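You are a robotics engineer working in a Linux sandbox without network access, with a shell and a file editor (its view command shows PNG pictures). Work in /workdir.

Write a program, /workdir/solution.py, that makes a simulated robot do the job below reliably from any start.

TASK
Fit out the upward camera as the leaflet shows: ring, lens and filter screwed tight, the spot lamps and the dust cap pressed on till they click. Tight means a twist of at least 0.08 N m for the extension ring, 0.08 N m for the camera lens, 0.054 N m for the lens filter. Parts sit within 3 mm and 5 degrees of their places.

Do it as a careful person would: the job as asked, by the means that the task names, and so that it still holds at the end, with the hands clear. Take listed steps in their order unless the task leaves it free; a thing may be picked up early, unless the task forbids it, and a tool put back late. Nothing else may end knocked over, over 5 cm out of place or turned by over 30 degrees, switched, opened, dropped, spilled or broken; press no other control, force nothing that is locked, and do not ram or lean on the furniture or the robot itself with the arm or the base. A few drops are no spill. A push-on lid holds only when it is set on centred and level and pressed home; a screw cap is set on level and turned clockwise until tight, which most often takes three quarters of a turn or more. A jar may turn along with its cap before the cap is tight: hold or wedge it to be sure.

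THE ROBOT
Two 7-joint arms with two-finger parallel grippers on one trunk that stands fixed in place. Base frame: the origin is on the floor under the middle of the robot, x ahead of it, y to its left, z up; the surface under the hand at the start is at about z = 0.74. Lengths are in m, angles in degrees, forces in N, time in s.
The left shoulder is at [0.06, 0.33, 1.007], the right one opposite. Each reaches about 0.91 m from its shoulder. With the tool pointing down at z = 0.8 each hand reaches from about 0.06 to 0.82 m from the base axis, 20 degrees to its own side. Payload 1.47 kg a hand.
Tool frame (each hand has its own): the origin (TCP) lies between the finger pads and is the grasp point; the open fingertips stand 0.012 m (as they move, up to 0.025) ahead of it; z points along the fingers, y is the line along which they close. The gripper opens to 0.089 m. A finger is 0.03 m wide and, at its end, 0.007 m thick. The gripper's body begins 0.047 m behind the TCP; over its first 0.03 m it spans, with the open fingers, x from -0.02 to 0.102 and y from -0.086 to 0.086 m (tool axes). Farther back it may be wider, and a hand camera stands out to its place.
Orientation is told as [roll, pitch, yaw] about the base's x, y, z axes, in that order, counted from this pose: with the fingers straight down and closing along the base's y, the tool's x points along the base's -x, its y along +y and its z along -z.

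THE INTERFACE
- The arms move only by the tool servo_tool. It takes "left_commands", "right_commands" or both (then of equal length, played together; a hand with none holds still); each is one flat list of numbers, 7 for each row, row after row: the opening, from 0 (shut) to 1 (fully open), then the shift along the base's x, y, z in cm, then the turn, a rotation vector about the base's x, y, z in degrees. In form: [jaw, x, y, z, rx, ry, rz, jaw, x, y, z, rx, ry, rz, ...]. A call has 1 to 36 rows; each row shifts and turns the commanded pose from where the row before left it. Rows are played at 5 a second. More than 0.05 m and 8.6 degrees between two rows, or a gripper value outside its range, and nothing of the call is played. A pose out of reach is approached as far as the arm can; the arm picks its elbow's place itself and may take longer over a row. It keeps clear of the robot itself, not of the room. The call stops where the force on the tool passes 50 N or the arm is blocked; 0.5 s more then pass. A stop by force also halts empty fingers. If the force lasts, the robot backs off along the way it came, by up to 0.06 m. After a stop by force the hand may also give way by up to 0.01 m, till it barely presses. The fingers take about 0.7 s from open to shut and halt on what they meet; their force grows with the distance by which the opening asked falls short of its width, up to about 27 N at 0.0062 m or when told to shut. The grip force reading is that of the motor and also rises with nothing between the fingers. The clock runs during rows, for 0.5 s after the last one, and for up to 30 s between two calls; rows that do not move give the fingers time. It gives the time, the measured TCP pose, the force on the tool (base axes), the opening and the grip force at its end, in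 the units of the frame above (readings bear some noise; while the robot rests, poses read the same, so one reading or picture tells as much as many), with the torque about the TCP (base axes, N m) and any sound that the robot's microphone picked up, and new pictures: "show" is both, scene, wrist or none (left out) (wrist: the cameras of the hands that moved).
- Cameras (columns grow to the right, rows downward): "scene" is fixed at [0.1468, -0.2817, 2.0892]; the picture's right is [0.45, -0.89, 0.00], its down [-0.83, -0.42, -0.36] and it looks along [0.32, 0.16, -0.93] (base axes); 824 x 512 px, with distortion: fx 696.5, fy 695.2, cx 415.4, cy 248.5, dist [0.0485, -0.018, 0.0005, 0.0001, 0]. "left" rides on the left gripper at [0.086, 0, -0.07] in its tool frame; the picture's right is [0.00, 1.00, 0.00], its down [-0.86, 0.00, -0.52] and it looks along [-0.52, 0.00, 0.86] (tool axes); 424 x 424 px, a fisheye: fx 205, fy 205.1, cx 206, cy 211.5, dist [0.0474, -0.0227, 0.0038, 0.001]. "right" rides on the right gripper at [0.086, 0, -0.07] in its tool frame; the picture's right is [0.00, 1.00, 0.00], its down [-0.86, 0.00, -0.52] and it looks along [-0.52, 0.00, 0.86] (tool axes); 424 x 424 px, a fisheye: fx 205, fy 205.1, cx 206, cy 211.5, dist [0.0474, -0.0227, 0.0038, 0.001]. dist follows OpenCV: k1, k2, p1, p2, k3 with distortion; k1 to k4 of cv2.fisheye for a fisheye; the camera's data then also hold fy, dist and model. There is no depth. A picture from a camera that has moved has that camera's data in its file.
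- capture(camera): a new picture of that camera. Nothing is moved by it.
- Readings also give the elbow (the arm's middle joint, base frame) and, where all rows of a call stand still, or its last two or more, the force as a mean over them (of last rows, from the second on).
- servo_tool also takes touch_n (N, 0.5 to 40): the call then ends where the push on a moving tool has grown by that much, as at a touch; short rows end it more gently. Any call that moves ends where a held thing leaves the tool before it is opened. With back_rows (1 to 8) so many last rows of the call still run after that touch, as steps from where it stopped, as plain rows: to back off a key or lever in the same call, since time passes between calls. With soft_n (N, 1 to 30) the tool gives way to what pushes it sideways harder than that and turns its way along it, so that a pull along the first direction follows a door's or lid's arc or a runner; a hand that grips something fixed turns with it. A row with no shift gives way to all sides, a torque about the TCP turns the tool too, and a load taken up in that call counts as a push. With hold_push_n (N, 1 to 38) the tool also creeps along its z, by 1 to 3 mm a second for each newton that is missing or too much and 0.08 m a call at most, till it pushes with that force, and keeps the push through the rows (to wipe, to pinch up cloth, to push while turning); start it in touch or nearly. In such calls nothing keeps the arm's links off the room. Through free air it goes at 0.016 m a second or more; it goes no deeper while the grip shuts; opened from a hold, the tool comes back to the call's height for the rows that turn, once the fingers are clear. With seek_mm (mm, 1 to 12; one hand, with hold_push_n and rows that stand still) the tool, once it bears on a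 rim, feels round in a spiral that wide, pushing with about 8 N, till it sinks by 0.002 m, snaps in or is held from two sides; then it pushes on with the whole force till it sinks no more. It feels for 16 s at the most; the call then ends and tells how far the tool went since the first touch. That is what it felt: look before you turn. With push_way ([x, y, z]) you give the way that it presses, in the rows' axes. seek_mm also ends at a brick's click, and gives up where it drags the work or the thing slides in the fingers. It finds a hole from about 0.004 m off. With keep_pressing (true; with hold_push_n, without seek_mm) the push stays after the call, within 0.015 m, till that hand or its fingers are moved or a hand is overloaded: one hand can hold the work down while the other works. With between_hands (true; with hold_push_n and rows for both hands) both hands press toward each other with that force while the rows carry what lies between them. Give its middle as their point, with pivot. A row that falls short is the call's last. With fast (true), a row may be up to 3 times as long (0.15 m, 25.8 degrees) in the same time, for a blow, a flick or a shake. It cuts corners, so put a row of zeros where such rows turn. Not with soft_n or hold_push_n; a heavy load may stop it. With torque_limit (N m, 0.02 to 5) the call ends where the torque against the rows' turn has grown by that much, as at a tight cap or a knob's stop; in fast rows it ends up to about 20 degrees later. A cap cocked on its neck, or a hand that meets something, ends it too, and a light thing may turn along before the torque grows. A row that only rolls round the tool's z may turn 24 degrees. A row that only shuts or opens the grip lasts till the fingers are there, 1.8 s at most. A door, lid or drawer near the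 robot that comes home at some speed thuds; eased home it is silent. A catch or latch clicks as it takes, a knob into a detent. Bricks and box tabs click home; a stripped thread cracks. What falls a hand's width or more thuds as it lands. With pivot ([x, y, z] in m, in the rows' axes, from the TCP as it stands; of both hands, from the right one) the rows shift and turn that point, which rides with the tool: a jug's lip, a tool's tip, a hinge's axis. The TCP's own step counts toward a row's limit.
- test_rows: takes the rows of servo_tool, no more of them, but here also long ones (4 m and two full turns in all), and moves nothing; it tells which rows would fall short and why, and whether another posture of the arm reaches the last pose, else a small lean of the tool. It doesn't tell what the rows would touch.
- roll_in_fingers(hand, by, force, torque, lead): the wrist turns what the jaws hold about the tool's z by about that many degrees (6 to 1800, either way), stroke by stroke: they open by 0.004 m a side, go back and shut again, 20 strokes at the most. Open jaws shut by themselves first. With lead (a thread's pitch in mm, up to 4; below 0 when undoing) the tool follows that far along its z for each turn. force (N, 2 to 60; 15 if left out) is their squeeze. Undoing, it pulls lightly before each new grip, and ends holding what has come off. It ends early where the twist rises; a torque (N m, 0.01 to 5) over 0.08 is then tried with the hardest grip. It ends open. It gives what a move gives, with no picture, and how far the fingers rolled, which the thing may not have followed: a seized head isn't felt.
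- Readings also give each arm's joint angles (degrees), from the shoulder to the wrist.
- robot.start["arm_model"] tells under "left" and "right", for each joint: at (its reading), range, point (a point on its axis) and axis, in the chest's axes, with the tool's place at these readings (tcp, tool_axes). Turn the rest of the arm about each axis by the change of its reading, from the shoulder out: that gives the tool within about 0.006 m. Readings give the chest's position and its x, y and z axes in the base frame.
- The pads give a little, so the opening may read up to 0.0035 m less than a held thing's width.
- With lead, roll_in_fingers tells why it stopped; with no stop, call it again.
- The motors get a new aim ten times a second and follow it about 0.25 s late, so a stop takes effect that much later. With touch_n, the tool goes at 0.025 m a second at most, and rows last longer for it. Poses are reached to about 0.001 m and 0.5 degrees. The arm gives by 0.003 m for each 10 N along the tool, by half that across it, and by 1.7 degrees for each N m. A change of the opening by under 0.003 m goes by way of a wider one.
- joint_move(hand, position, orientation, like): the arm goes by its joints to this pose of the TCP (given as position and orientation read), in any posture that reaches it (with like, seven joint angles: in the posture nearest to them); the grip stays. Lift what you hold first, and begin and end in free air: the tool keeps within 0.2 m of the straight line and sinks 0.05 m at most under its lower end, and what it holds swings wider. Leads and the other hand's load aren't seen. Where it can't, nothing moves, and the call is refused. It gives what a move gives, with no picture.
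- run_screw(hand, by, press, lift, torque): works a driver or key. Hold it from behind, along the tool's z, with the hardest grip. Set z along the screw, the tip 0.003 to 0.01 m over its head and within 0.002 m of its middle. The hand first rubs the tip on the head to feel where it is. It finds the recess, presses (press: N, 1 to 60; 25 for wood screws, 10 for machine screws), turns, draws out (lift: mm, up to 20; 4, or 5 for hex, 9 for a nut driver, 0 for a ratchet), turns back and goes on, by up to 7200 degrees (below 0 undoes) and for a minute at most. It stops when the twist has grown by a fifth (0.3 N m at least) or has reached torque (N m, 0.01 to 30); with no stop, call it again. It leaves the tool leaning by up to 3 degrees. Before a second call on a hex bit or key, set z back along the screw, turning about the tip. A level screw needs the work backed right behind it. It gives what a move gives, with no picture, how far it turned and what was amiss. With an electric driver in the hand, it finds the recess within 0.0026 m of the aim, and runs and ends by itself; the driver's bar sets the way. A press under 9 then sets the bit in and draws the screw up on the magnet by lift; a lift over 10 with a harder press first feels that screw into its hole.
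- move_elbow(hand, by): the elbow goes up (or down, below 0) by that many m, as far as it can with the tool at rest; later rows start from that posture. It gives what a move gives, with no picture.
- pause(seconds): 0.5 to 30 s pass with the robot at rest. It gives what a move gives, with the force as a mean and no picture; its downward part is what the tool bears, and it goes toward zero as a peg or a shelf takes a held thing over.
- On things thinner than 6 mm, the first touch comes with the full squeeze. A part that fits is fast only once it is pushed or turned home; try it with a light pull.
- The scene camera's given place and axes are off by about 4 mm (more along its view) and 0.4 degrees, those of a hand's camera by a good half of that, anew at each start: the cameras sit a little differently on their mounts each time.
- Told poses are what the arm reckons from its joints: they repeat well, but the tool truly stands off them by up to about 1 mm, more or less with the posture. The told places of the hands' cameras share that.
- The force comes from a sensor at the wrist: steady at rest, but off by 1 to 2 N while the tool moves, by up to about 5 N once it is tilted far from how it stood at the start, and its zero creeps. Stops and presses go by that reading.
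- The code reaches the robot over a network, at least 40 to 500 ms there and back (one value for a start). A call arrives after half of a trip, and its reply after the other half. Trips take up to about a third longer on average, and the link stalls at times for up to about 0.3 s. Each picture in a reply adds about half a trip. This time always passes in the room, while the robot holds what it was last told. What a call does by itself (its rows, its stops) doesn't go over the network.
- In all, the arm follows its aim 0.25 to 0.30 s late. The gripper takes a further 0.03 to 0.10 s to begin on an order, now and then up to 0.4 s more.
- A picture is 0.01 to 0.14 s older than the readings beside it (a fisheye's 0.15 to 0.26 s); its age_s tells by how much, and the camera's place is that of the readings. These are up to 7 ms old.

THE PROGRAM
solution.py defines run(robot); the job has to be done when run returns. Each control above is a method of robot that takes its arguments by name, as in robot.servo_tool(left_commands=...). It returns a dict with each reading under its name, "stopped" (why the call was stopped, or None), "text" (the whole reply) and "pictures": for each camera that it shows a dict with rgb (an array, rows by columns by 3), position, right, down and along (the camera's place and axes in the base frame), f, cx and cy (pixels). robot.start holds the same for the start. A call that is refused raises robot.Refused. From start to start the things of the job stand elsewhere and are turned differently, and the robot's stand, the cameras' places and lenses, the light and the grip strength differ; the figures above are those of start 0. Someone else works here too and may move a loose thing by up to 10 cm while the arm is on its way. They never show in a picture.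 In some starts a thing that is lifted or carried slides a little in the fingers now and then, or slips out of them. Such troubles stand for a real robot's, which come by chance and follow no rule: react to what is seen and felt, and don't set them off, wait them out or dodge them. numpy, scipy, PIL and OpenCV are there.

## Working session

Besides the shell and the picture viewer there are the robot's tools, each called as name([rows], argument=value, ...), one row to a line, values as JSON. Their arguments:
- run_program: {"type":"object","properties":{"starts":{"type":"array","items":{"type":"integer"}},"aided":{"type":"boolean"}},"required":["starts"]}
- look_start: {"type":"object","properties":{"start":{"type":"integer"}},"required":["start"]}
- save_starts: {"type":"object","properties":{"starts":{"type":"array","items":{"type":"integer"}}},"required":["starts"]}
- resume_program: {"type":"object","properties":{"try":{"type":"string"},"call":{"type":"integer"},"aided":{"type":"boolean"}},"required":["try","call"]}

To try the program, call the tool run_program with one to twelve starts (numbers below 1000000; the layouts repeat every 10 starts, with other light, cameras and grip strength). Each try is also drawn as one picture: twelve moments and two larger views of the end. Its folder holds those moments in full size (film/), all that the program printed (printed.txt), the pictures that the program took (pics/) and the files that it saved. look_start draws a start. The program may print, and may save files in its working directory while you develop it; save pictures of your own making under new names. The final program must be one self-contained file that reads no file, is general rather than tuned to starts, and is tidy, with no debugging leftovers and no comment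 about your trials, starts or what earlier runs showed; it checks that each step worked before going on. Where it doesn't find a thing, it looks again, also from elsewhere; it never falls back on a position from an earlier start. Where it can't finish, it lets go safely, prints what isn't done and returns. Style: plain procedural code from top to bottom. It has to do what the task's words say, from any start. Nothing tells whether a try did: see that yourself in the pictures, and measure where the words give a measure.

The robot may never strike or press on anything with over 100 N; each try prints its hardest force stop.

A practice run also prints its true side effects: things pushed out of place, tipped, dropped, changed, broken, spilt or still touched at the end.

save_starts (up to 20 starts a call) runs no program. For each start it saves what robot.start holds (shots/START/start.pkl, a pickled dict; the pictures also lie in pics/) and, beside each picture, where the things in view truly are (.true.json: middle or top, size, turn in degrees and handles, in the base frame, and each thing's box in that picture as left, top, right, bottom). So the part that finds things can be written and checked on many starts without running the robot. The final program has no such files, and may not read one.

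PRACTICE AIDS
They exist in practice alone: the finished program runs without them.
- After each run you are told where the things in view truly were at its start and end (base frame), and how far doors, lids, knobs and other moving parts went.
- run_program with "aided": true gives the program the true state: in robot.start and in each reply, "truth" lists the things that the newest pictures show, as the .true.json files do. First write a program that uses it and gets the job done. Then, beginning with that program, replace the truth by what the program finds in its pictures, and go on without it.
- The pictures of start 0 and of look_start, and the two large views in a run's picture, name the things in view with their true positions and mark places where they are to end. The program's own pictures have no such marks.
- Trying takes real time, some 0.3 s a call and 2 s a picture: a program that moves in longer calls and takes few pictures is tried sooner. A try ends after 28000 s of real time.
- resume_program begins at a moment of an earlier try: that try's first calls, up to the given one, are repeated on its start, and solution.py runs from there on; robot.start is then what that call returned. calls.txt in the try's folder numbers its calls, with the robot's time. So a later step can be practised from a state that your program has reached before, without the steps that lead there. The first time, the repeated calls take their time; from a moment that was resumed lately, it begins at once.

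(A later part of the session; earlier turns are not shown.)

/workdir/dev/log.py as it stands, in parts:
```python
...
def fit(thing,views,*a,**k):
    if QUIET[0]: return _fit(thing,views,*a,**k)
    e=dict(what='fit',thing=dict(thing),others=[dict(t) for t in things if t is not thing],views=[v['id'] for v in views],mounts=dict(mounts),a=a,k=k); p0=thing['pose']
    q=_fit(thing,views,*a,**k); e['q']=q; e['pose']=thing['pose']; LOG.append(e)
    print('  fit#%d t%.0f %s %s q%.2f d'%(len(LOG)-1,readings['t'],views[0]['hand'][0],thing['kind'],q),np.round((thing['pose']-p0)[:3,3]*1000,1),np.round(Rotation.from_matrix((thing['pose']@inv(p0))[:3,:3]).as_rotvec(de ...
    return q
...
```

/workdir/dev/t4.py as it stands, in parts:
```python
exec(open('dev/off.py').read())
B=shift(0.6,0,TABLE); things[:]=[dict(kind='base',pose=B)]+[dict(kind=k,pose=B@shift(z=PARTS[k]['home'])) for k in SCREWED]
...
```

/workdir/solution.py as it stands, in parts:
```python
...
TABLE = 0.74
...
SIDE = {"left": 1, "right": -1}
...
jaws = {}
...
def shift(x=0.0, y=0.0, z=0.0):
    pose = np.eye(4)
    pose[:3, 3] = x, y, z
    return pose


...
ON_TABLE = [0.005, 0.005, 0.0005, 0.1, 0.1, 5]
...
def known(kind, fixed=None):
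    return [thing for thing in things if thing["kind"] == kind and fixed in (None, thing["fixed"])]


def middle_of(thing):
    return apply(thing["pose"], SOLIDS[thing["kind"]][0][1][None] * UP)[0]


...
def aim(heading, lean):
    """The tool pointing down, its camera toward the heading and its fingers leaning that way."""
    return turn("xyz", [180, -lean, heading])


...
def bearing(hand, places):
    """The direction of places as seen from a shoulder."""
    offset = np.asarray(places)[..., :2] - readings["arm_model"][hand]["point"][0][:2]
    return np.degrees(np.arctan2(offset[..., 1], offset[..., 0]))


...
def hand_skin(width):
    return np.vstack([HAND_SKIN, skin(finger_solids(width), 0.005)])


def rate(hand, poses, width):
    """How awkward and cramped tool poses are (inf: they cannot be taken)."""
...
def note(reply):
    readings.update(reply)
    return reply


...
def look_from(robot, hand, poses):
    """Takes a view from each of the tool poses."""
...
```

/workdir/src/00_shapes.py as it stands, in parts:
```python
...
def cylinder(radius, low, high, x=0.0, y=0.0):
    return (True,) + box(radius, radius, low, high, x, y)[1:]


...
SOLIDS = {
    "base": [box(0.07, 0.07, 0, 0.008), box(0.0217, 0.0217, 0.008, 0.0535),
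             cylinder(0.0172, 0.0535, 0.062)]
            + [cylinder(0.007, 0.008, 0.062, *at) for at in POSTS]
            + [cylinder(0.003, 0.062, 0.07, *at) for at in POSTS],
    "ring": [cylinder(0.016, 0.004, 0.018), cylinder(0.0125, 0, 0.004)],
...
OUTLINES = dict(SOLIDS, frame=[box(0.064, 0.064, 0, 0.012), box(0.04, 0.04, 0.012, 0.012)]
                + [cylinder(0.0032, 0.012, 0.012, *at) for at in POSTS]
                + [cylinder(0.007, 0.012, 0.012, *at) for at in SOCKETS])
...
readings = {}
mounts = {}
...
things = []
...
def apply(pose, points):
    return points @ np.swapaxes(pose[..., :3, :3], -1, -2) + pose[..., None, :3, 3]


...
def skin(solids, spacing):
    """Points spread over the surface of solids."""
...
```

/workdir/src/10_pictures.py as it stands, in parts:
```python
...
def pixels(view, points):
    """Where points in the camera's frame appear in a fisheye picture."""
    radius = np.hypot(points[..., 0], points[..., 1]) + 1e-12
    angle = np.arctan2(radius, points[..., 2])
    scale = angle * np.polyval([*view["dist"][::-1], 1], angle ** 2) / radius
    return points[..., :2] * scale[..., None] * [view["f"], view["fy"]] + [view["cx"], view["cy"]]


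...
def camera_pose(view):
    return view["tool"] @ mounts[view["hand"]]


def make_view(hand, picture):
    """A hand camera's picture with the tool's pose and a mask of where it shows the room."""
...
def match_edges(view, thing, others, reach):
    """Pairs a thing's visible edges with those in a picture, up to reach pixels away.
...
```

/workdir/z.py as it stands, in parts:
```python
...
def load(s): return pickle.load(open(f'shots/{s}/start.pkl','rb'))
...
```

run_program(starts=[4], aided=true)

```text
start 4: the program ran to its end; ended at 519 s after 337 calls; force stops 0; side effects: uc ring is still touched; picture: runs/012_start4/film.png
truly, at the start (base frame, m): lamp frame middle [0.539, -0.153, 0.746], turned -102.0 degrees; extension ring middle [0.637, 0.336, 0.749], turned 177.0 degrees; camera lens middle [0.619, 0.267, 0.764], turned -138.0 degrees; lens filter middle [0.757, 0.268, 0.747], turned 36.0 degrees; spot lamp middle [0.753, 0.084, 0.763], turned 41.0 degrees; spot lamp middle [0.715, 0.187, 0.763], turned 76.0 degrees; spot lamp middle [0.725, -0.199, 0.763], turned -95.0 degrees; spot lamp middle [0.713, -0.019, 0.763], turned 35.0 degrees; dust cap middle [0.543, 0.19, 0.746], turned -126.0 degrees
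truly, at the end (base frame, m): lamp frame middle [0.539, -0.153, 0.746], turned -102.0 degrees; extension ring middle [0.64, 0.09, 0.807], turned -171.0 degrees; camera lens middle [0.619, 0.267, 0.764], turned -138.0 degrees; lens filter middle [0.757, 0.268, 0.747], turned 36.0 degrees; spot lamp middle [0.753, 0.084, 0.763], turned 41.0 degrees; spot lamp middle [0.715, 0.187, 0.763], turned 76.0 degrees; spot lamp middle [0.725, -0.199, 0.763], turned -95.0 degrees; spot lamp middle [0.713, -0.019, 0.763], turned 35.0 degrees; dust cap middle [0.543, 0.19, 0.746], turned -126.0 degrees; lamp holder middle [0.78, -0.15, 0.748], turned -90.0 degrees; leaflet middle [0.973, 0.086, 0.873], turned -91.0 degrees
.010 -0.130 [0.2, 0.8, 0.0] stopped in row 3 (left hand): the torque grew by the amount asked; the commanded pose is now the measured one
  stroke 1272 -0.010 -0.150 [0.3, 1.2, -0.1] stopped in row 3 (left hand): the torque grew by the amount asked; the commanded pose is now the measured one
  stroke 1281 -0.000 -0.120 [0.2, 1.1, 0.1] stopped in row 3 (left hand): the torque grew by the amount asked; the commanded pose is now the measured one
  stroke 1289 0.000 -0.150 [-0.5, 0.8, 0.4] stopped in row 3 (left hand): the torque grew by the amount asked; the commanded pose is now the measured one
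  stroke 1300 0.000 -0.150 [-0.6, 1.0, 0.5] stopped in row 3 (left hand): the torque grew by the amount asked; the commanded pose is now the measured one
  stroke 1309 -0.010 -0.120 [0.5, 0.9, -0.1] stopped in row 3 (left hand): the torque grew by the amount asked; the commanded pose is now the measured one
  stroke 1320 -0.000 -0.140 [0.2, 0.5, 0.1] stopped in row 3 (left hand): the torque grew by the amount asked; the commanded pose is now the measured one
  stroke 1329 -0.000 -0.120 [0.1, 1.3, 0.2] stopped in row 3 (left hand): the torque grew by the amount asked; the commanded pose is now the measured one
  stroke 1337 -0.000 -0.140 [0.2, 0.6, 0.2] stopped in row 3 (left hand): the torque grew by the amount asked; the commanded pose is now the measured one
  stroke 1347 -0.010 -0.130 [0.1, 1.2, 0.2] stopped in row 3 (left hand): the torque grew by the amount asked; the commanded pose is now the measured one
  stroke 1356 0.000 -0.140 [0.0, 1.0, 0.2] stopped in row 3 (left hand): the torque grew by the amount asked; the commanded pose is now the measured one
  stroke 1365 -0.010 -0.150 [0.4, 1.5, 0.0] stopped in row 3 (left hand): the torque grew by the amount asked; the commanded pose is now the measured one
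  stroke 1375 -0.000 -0.140 [-0.2, 0.9, 0.1] stopped in row 3 (left hand): the torque grew by the amount asked; the commanded pose is now the measured one
  stroke 1385 -0.000 -0.160 [0.4, 1.2, -0.2] stopped in row 3 (left hand): the torque grew by the amount asked; the commanded pose is now the measured one
  stroke 1394 -0.010 -0.120 [0.1, 1.2, -0.1] stopped in row 3 (left hand): the torque grew by the amount asked; the commanded pose is now the measured one
  stroke 1402 -0.000 -0.130 [0.0, 1.3, 0.1] stopped in row 3 (left hand): the torque grew by the amount asked; the commanded pose is now the measured one
the ring does not come tight
END t 518.7 cpu 62
```

```bash
cd /workdir; head -36 runs/012_start4/printed.txt | cut -c1-330; sed -n 95,150p runs/012_start4/calls.txt | cut -c1-90
```

```text
  find#0 t41 n8 leaflet(0.878,0.091)1.1 base(0.641,0.095)1.2 tote(0.967,0.527)1.2 book(0.964,-0.327)1.4 holder(0.780,-0.145)1.6 frame(0.539,-0.148)1.4 cap(0.544,0.196)1.7 filter(0.756,0.273)1.3 ring(0.636,0.341)1.5 lens(0.619,0.272)1.4 lamp(0.728,-0.196)1.3 lamp(0.717,0.193)1.3 lamp(0.713,-0.014)1.3 lamp(0.755,0.090)1.2
  fit#1 t106 l base q0.79 d [-0.8 -4.8 -0.3] [ 0.  -0.   0.2]
  fit#2 t147 r base q0.82 d [-1.2 -0.   0.3] [-0.1  0.  -0. ]
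  find#3 t195 n12 leaflet(0.877,0.088)1.3 tote(0.965,0.524)1.2 book(0.959,-0.329)1.7 holder(0.779,-0.149)1.8 frame(0.537,-0.153)1.6 cap(0.542,0.190)1.8 filter(0.756,0.268)1.7 ring(0.636,0.337)1.5 lens(0.619,0.268)1.4 lamp(0.724,-0.199)1.7 lamp(0.752,0.085)1.5 lamp(0.712,-0.019)1.5 lamp(0.715,0.188)1.5
ring left 0 195.0
  fit#4 t231 l ring q0.89 d [ 0.2 -0.3 -0.6] [-0. -0.  0.]
  fit#5 t234 l ring q0.83 d [-0.3 -0.2 -0.4] [0. 0. 0.]
  err [ 0.1285  0.3703 -0.0867]
  err [-0.1715  0.3703 -0.0867] 0.0319 [0.4, 0.6, -0.4]
  fit#6 t244 l ring q0.87 d [-0.7 -0.1 -0.6] [ 0. -0. -0.]
  fit#7 t244 l base q0.85 d [ 1.2  0.2 -0.4] [ 0.  0. -0.]
  fit#8 t249 l ring q0.87 d [-0.2 -0.1 -0.2] [-0.1  0.2 -0. ]
  fit#9 t249 l base q0.79 d [-0.  -0.   0.3] [0. 0. 0.]
  touch [-0.6178 -0.1702  1.0279] [0.2, 0.3, -0.2] stopped in row 8 (left hand): the force on the tool changed by as much as was asked; the commanded pose now lies on the row's line, as far along as the tool got False
  stroke 90 -0.010 0.010 [0.2, 0.3, -0.3] None
  stroke 180 0.011 0.012 [2.9, -1.1, 1.5] None
  stroke 270 -0.010 0.010 [2.2, 2.4, -0.4] None
  stroke 360 -0.010 0.001 [2.0, 2.8, -0.3] None
  stroke 450 0.000 -0.011 [2.3, 2.3, -0.5] None
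  stroke 540 0.010 0.000 [0.2, 1.2, 2.5] None
  stroke 630 0.011 0.002 [2.3, -1.3, 1.5] None
  stroke 720 0.010 0.009 [2.2, 0.8, -0.1] None
  stroke 810 0.001 -0.010 [0.3, 0.4, 0.1] None
  stroke 900 0.000 -0.020 [2.4, -0.6, 2.0] None
  stroke 990 -0.010 0.000 [2.0, 2.5, -0.1] None
  stroke 1078 0.010 -0.107 [2.0, 1.0, 1.0] stopped in row 11 (left hand): the torque grew by the amount asked; the commanded pose is now the measured one
  stroke 1079 0.010 -0.090 [0.3, 0.7, 0.3] stopped in row 2 (left hand): the torque grew by the amount asked; the commanded pose is now the measured one
  stroke 1090 -0.010 -0.070 [0.0, 1.3, 0.1] stopped in row 3 (left hand): the torque grew by the amount asked; the commanded pose is now the measured one
  stroke 1097 0.000 -0.110 [0.3, 1.4, 0.2] stopped in row 3 (left hand): the torque grew by the amount asked; the commanded pose is now the measured one
  stroke 1105 0.010 -0.110 [0.2, 1.2, 0.1] stopped in row 3 (left hand): the torque grew by the amount asked; the commanded pose is now the measured one
  stroke 1114 0.010 -0.100 [0.5, 1.2, 0.2] stopped in row 3 (left hand): the torque grew by the amount asked; the commanded pose is now the measured one
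  stroke 1122 0.000 -0.130 [0.4, 1.3, 0.1] stopped in row 3 (left hand): the torque grew by the amount asked; the commanded pose is now the measured one
  stroke 1131 0.000 -0.150 [0.4, 0.7, 0.3] stopped in row 3 (left hand): the torque grew by the amount asked; the commanded pose is now the measured one
  stroke 1141 0.010 -0.130 [0.7, 0.7, 0.0] stopped in row 3 (left hand): the torque grew by the amount asked; the commanded pose is now the measured one
  stroke 1151 -0.010 -0.160 [0.3, 1.3, 0.4] stopped in row 3 (left hand): the torque grew by the amount asked; the commanded pose is now the measured one
  stroke 1159 -0.000 -0.120 [0.9, 0.7, 0.0] stopped in row 3 (left hand): the torque grew by the amount asked; the commanded pose is now the measured one
95 165.1 s pause
96 165.2 s capture
97 167.1 s joint_move
98 168.2 s pause
99 168.4 s capture
100 170.2 s joint_move
101 171.4 s pause
102 171.5 s capture
103 174.1 s joint_move
104 174.9 s servo_tool
105 178.0 s joint_move
106 179.1 s pause
107 179.3 s capture
108 180.8 s joint_move
109 181.9 s pause
110 182.1 s capture
111 183.8 s joint_move
112 185.0 s pause
113 185.1 s capture
114 187.7 s joint_move
115 188.9 s pause
116 189.0 s capture
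117 190.8 s joint_move
118 192.0 s pause
119 192.2 s capture
120 193.9 s joint_move
121 195.0 s pause
122 195.2 s capture
123 226.2 s joint_move
124 227.5 s servo_tool
125 229.7 s joint_move
126 230.8 s pause
127 231.0 s capture
128 232.8 s servo_tool
129 234.0 s pause
130 234.1 s capture
131 236.1 s servo_tool
132 237.0 s servo_tool
133 238.1 s servo_tool
134 240.0 s servo_tool
135 241.8 s joint_move
136 242.8 s joint_move
137 244.0 s pause
138 244.2 s capture
139 246.6 s servo_tool
140 247.5 s servo_tool
141 248.7 s pause
142 248.8 s capture
143 250.1 s servo_tool
144 251.2 s servo_tool
145 253.4 s servo_tool
146 256.3 s servo_tool
147 257.4 s servo_tool
148 260.3 s servo_tool
149 261.4 s servo_tool
150 264.3 s servo_tool
```

```bash
cd /workdir && cat >> dev/off.py <<'E'
def load_log(run):
    global LOG,VIEWS
    LOG,VIEWS=pickle.load(open(glob.glob(f'/workdir/runs/{run}/log.pkl')[0],'rb'))
def get_view(i):
    h,r,p,tr=VIEWS[i]; readings.update(r); v=make_view(h,dict(p,rgb=cv2.imdecode(p['rgb'],1))); v['truth']=tr; v['id']=i; return v
def restore(i):
    e=LOG[i]; mounts.update(e['mounts']); things[:]=[dict(t) for t in e.get('others',e.get('things'))]
    return e,[get_view(k) for k in e['views']]
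def crop(view,t,size=400,half=None,dots=True):
    c=pixels(view,apply(inv(camera_pose(view))@t['pose'],skin(SOLIDS[t['kind']],.01))); m=(c.max(0)+c.min(0))/2; half=half or (c.max(0)-c.min(0)).max()/2+10; sc=size/2/half
    i=cv2.warpAffine((255*(view['rgb'][:,:,::-1]/255)**.7).astype(np.uint8),np.array([[sc,0,size/2-sc*m[0]],[0,sc,size/2-sc*m[1]]]),(size,size),flags=cv2.INTER_CUBIC)
    if dots:
        P,f,n,k=match_edges(view,t,[o for o in things if o is not t],2); a=pixels(view,apply(inv(camera_pose(view))@t['pose'],P))
        for x,y,k in zip(a,f,k): cv2.circle(i,tuple(np.round((x-m)*sc+size/2).astype(int).tolist()),1,(0,255,0) if norm(x-y)<.9 and k>5 else (0,0,255),-1)
    return i
def tile(ims,cols,out='/workdir/v/a.png'):
    ims=ims+[0*ims[0]]*(-len(ims)%cols); cv2.imwrite(out,np.vstack([np.hstack(ims[i:i+cols]) for i in range(0,len(ims),cols)]))
E
cat > dev/sh.py <<'E'
exec(open('dev/off.py').read())
# usage: sh.py size cols run:i,j,k ...
ims=[]
for a in sys.argv[3:]:
    run,ids=a.split(':'); load_log(run)
    for i in ids.split(','):
        e,vs=restore(int(i)); im=crop(vs[0],dict(e['thing'],pose=e['pose']),int(sys.argv[1])); cv2.putText(im,run[-7:]+'#'+i,(3,14),0,.5,(255,0,255),1); ims.append(im)
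tile(ims,int(sys.argv[2]))
E
python3 dev/sh.py 400 4 012_start4:4,5,8,9
```

```text
(no output)
```

View /workdir/v/a.png

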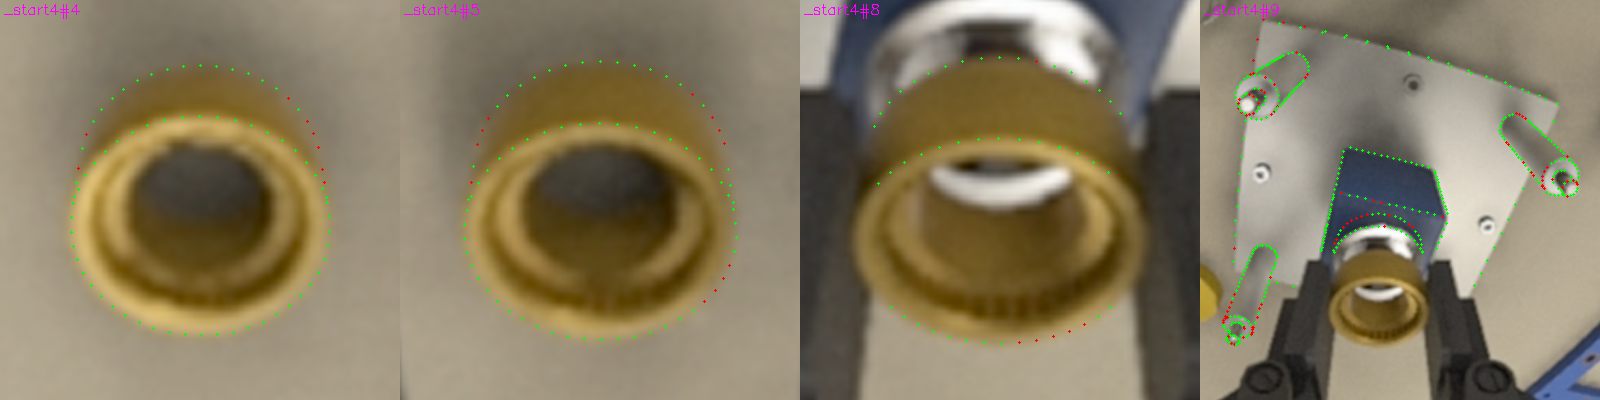

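```bash
cd /workdir && cat > dev/mk.py <<'E'
# usage: mk.py run logindex devrun.py  -> solution.py that starts from that logged state
import sys,glob,pickle,base64
LOG,V=pickle.load(open(glob.glob(f'/workdir/runs/{sys.argv[1]}/log.pkl')[0],'rb')); e=LOG[int(sys.argv[2])]
th=e['things'] if e['what']=='find' else e['others']+[e['thing']]
src=''.join(open(f).read() for f in sorted(glob.glob('/workdir/src/*.py')))
src+='''
def resume(robot):
    import pickle,base64
    th,m=pickle.loads(base64.b64decode(%r)); things[:]=th; mounts.update(m); note(robot.start)
    for h in SIDE: jaws[h]=min(1,readings[h+'_grip_width']/0.089) if readings[h+'_finger_force']<10 else 0
'''%base64.b64encode(pickle.dumps((th,e['mounts'])))
open('/workdir/solution.py','w').write(src+open(sys.argv[3]).read()+open('/workdir/dev/log.py').read())
E
cat > dev/r2.py <<'E'
def run(robot):
    resume(robot)
    for kind,hand,i in (('frame','right',0),('lamp','right',0),('ring','left',0),('lens','left',0),('filter','left',0),('cap','left',0)):
        t=known(kind)[i]; place=middle_of(t); poses=[]
        for heading,lean in ((-70,0),(-70,-20),(-40,30),(0,0),(0,-20),(0,50),(60,25),(80,0),(80,-20)):
            for span in (0.14,0.16,0.18):
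                p=shift(*place) @ aim(bearing(hand, place) + heading, lean) @ shift(*-apply(mounts[hand], np.array([[0, 0, span]]))[0])
                if rate(hand,p[None],0.089)[0]<4 and apply(p,hand_skin(0.089))[:,2].min()>TABLE+0.015: poses.append(p); break
        vs=look_from(robot,hand,poses); print(len(vs)); fit(t,vs,ON_TABLE)
E
python3 dev/mk.py 012_start4 4 dev/r2.py
```

```text
(no output)
```

resume_program(try="012_start4", call=122)

```text
start 4: the program ran to its end; ended at 443 s after 181 calls; force stops 0; side effects: none; picture: runs/013_start4/film.png
truly, at the start (base frame, m): lamp frame middle [0.539, -0.153, 0.746], turned -102.0 degrees; extension ring middle [0.637, 0.336, 0.749], turned 177.0 degrees; camera lens middle [0.619, 0.267, 0.764], turned -138.0 degrees; lens filter middle [0.757, 0.268, 0.747], turned 36.0 degrees; spot lamp middle [0.753, 0.084, 0.763], turned 41.0 degrees; spot lamp middle [0.715, 0.187, 0.763], turned 76.0 degrees; spot lamp middle [0.725, -0.199, 0.763], turned -95.0 degrees; spot lamp middle [0.713, -0.019, 0.763], turned 35.0 degrees; dust cap middle [0.543, 0.19, 0.746], turned -126.0 degrees
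truly, at the end (base frame, m): lamp frame middle [0.539, -0.153, 0.746], turned -102.0 degrees; extension ring middle [0.637, 0.336, 0.749], turned 177.0 degrees; camera lens middle [0.619, 0.267, 0.764], turned -138.0 degrees; lens filter middle [0.757, 0.268, 0.747], turned 36.0 degrees; spot lamp middle [0.753, 0.084, 0.763], turned 41.0 degrees; spot lamp middle [0.715, 0.187, 0.763], turned 76.0 degrees; spot lamp middle [0.725, -0.199, 0.763], turned -95.0 degrees; spot lamp middle [0.713, -0.019, 0.763], turned 35.0 degrees; dust cap middle [0.543, 0.19, 0.746], turned -126.0 degrees; lamp holder middle [0.78, -0.15, 0.748], turned -90.0 degrees
9
  fit#0 t235 r frame q0.85 d [0.3 0.3 0.3] [-0.   0.1 -0.2]
7
  fit#1 t270 r lamp q0.60 d [-0.4  0.4 -0.6] [-0.  0.  0.]
9
  fit#2 t316 l ring q0.78 d [ 0.8 -0.4 -0.2] [ 0. -0.  0.]
9
  fit#3 t364 l lens q0.82 d [ 0.5  0.1 -0.1] [0.1 0.  0.1]
6
  fit#4 t397 l filter q0.80 d [ 0.8  0.2 -1. ] [ 0. -0.  0.]
Traceback (most recent call last):
  File "solution.py", line 934, in run
    try: _run(robot)
         ~~~~^^^^^^^
  File "solution.py", line 905, in run
    vs=look_from(robot,hand,poses); print(len(vs)); fit(t,vs,ON_TABLE)
  File "solution.py", line 587, in look_from
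    travel(robot, hand, pose)
    ~~~~~~^^^^^^^^^^^^^^^^^^^
  File "solution.py", line 555, in travel
    raise RuntimeError(f"no clear way for the {hand} arm")
RuntimeError: no clear way for the left arm

END t 442.8 cpu 18
```

```bash
cd /workdir && cat > dev/t5.py <<'E'
exec(open('dev/off.py').read())
load_log('013_start4'); ims=[]
for i in (1,2,3,4):
    e,vs=restore(i); t=dict(e['thing'],pose=e['pose'])
    ims+=[crop(v,t,300,dots=k%2==0) for k,v in enumerate(vs[:6])]
tile(ims,6)
E
python3 dev/t5.py
```

```text
(no output)
```

View /workdir/v/a.png

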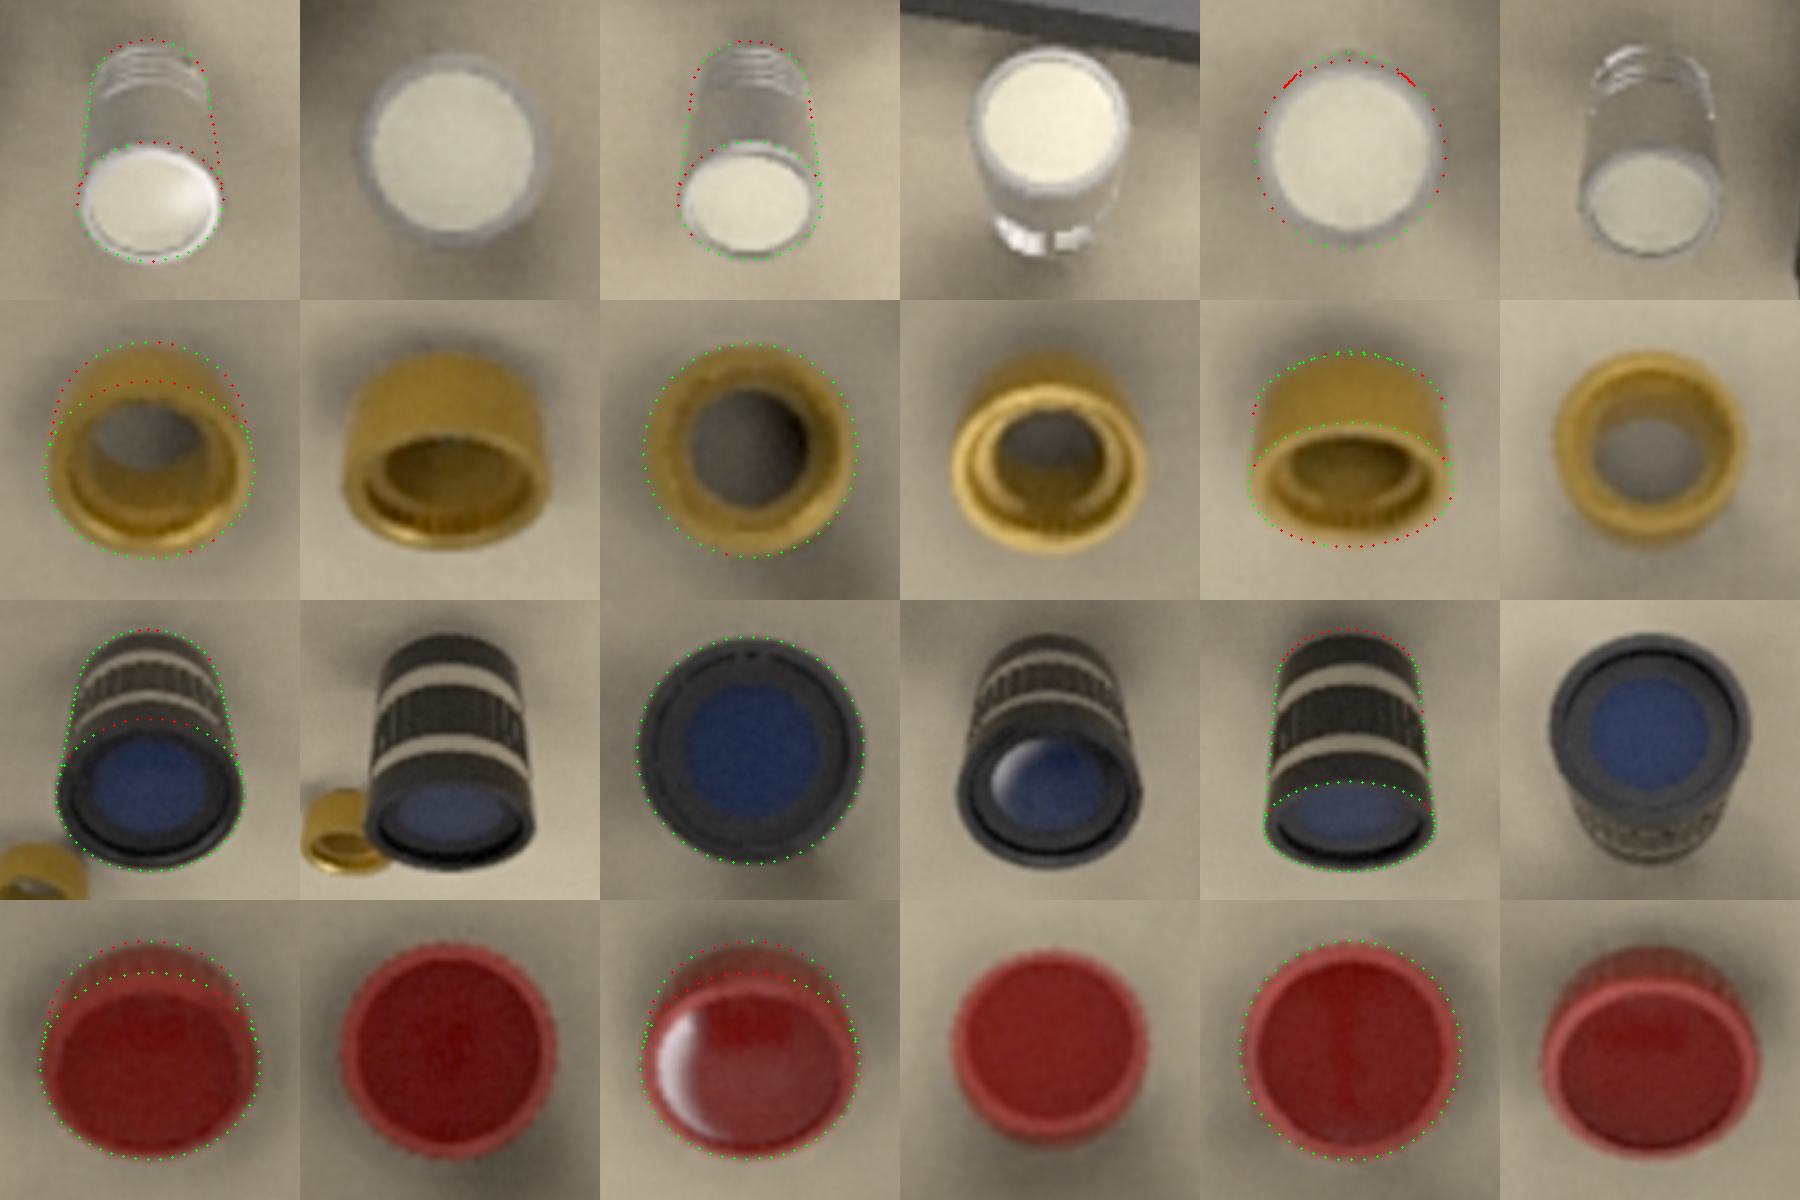

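```bash
cd /workdir && cat > dev/dim.py <<'E'
exec(open('dev/off.py').read())
from scipy.optimize import least_squares
def dims(sets,kind,spec):
    # sets: list of (view,thing,others,mounts); spec: list of [r,z0,z1]
    spec=np.array(spec,float); off=np.zeros((len(sets),3))
    for w in (3,2,2,2):
        M=[]
        for j,(v,t,oth,m) in enumerate(sets):
            mounts.update(m)
            for k,s in enumerate(spec):
                OUTLINES[kind]=[cylinder(*s)]; SOLIDS[kind]=[cylinder(*(spec[0]-[.0004,0,.0005]))]
                P,f,n,c=match_edges(v,dict(t,pose=shift(*off[j])@t['pose']),oth,w); M.append((j,k,P,f,n,np.minimum(c/15,1),inv(camera_pose(v))))
        def res(x):
            d=x[:spec.size].reshape(-1,3); o=x[spec.size:].reshape(-1,3); r=[((o-o.mean(0)*[1,1,0])/0.0003).ravel(),d.ravel()/0.003]
            for j,k,P,f,n,c,C in M:
                s=spec[k]; Q=P.copy(); Q[:,:2]*=1+d[k,0]/s[0]; u=(P[:,2]-s[1])/(s[2]-s[1]) if s[2]>s[1] else 1; Q[:,2]+=d[k,1]*(1-u)+d[k,2]*u
                r.append(((pixels(sets[j][0],apply(C@shift(*o[j])@sets[j][1]['pose'],Q))-f)*n).sum(1)*c)
            return np.hstack(r)
        o=least_squares(res,np.r_[0*spec.ravel(),off.ravel()],loss='soft_l1',f_scale=.5,x_scale=.001); d=o.x[:spec.size].reshape(-1,3).copy(); flat=spec[:,1]==spec[:,2]; d[flat,1]=d[flat,2]; spec+=d; off=o.x[spec.size:].reshape(-1,3)
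    print(kind,np.median(np.abs(o.fun)),np.round(spec*1000,2).tolist(),off.std(0)*1000)
if __name__=='__main__':
  load_log('013_start4')
  for i,spec in ((1,[[.011,.011,.047],[.0093,.047,.047]]),(2,[[.016,.004,.018],[.0128,.018,.018]]),(3,[[.018,.004,.048],[.018,.014,.018],[.018,.034,.038],[.012,.045,.045]]),(4,[[.01775,.003,.015],[.0155,.015,.015]])):
    e,vs=restore(i); t=dict(e['thing'],pose=shift(*e['pose'][:2,3],TABLE)); dims([(v,t,[],e['mounts']) for v in vs],t['kind'],spec)
E
python3 dev/dim.py; python3 - <<'E'
import json
for t in json.load(open('/workdir/shots/4/pics/000_scene.true.json')) if 0 else []: print(t)
E
cat shots/4/pics/*scene*.true.json | tr -d ' \n' | cut -c1-1500
```

```text
lamp 0.3875200320028101 [[10.45, 11.65, 47.13], [8.96, 46.08, 46.08]] [0.1246 0.1967 0.0777]
ring 0.2908166651732017 [[15.66, 4.23, 17.64], [12.87, 17.03, 17.03]] [0.1249 0.1091 0.1738]
lens 0.18827320605027653 [[17.95, 6.02, 47.87], [18.1, 16.97, 16.98], [18.2, 37.09, 37.1], [12.0, 45.0, 45.0]] [0.1025 0.1124 0.1205]
filter 0.24711596617946177 [[17.58, 3.62, 14.14], [14.93, 15.81, 15.81]] [0.0749 0.1248 0.0492]
{"time_s":0.0,"things":[{"name":"lampframe","centre":[0.539,-0.153,0.746],"size":[0.128,0.128,0.012],"yaw":-102.0,"tilt":0,"foot_top_z":[0.74,0.752],"box":[464,212,582,324]},{"name":"extensionring","centre":[0.637,0.336,0.749],"size":[0.032,0.032,0.018],"yaw":177.0,"tilt":0,"foot_top_z":[0.74,0.758],"box":[199,419,226,444]},{"name":"cameralens","centre":[0.619,0.267,0.764],"size":[0.036,0.036,0.048],"yaw":-138.0,"tilt":0,"foot_top_z":[0.74,0.788],"box":[242,391,276,421]},{"name":"lensfilter","centre":[0.757,0.268,0.747],"size":[0.036,0.036,0.015],"yaw":36.0,"tilt":0,"foot_top_z":[0.74,0.755],"box":[192,321,219,347]},{"name":"spotlamp","centre":[0.753,0.084,0.763],"size":[0.022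,0.022,0.047],"yaw":41.0,"tilt":0,"foot_top_z":[0.74,0.787],"box":[299,244,317,266]},{"name":"spotlamp","centre":[0.715,0.187,0.763],"size":[0.022,0.022,0.047],"yaw":76.0,"tilt":0,"foot_top_z":[0.74,0.787],"box":[255,306,276,328]},{"name":"spotlamp","centre":[0.725,-0.199,0.763],"size":[0.022,0.022,0.047],"yaw":-95.0,"tilt":0,"foot_top_z":[0.74,0.787],"box":[457,146,472,170]},{"name":"spotlamp","centre":[0.713,-0.019,0.763],"size":[0.022,0.022,0.047],"yaw":35.0,"tilt":0,"foot_top_z":[0.74,0.787],"box":[372,221,387,244]},{"name":"dustcap","centre":[0.543,0.19,0.746],"size":[0.044,0.044,0.013],"yaw":-126.0,"tilt":0,"foot_top_z":[0.74,0.753],"box":[324,398,356,431]}]}
```

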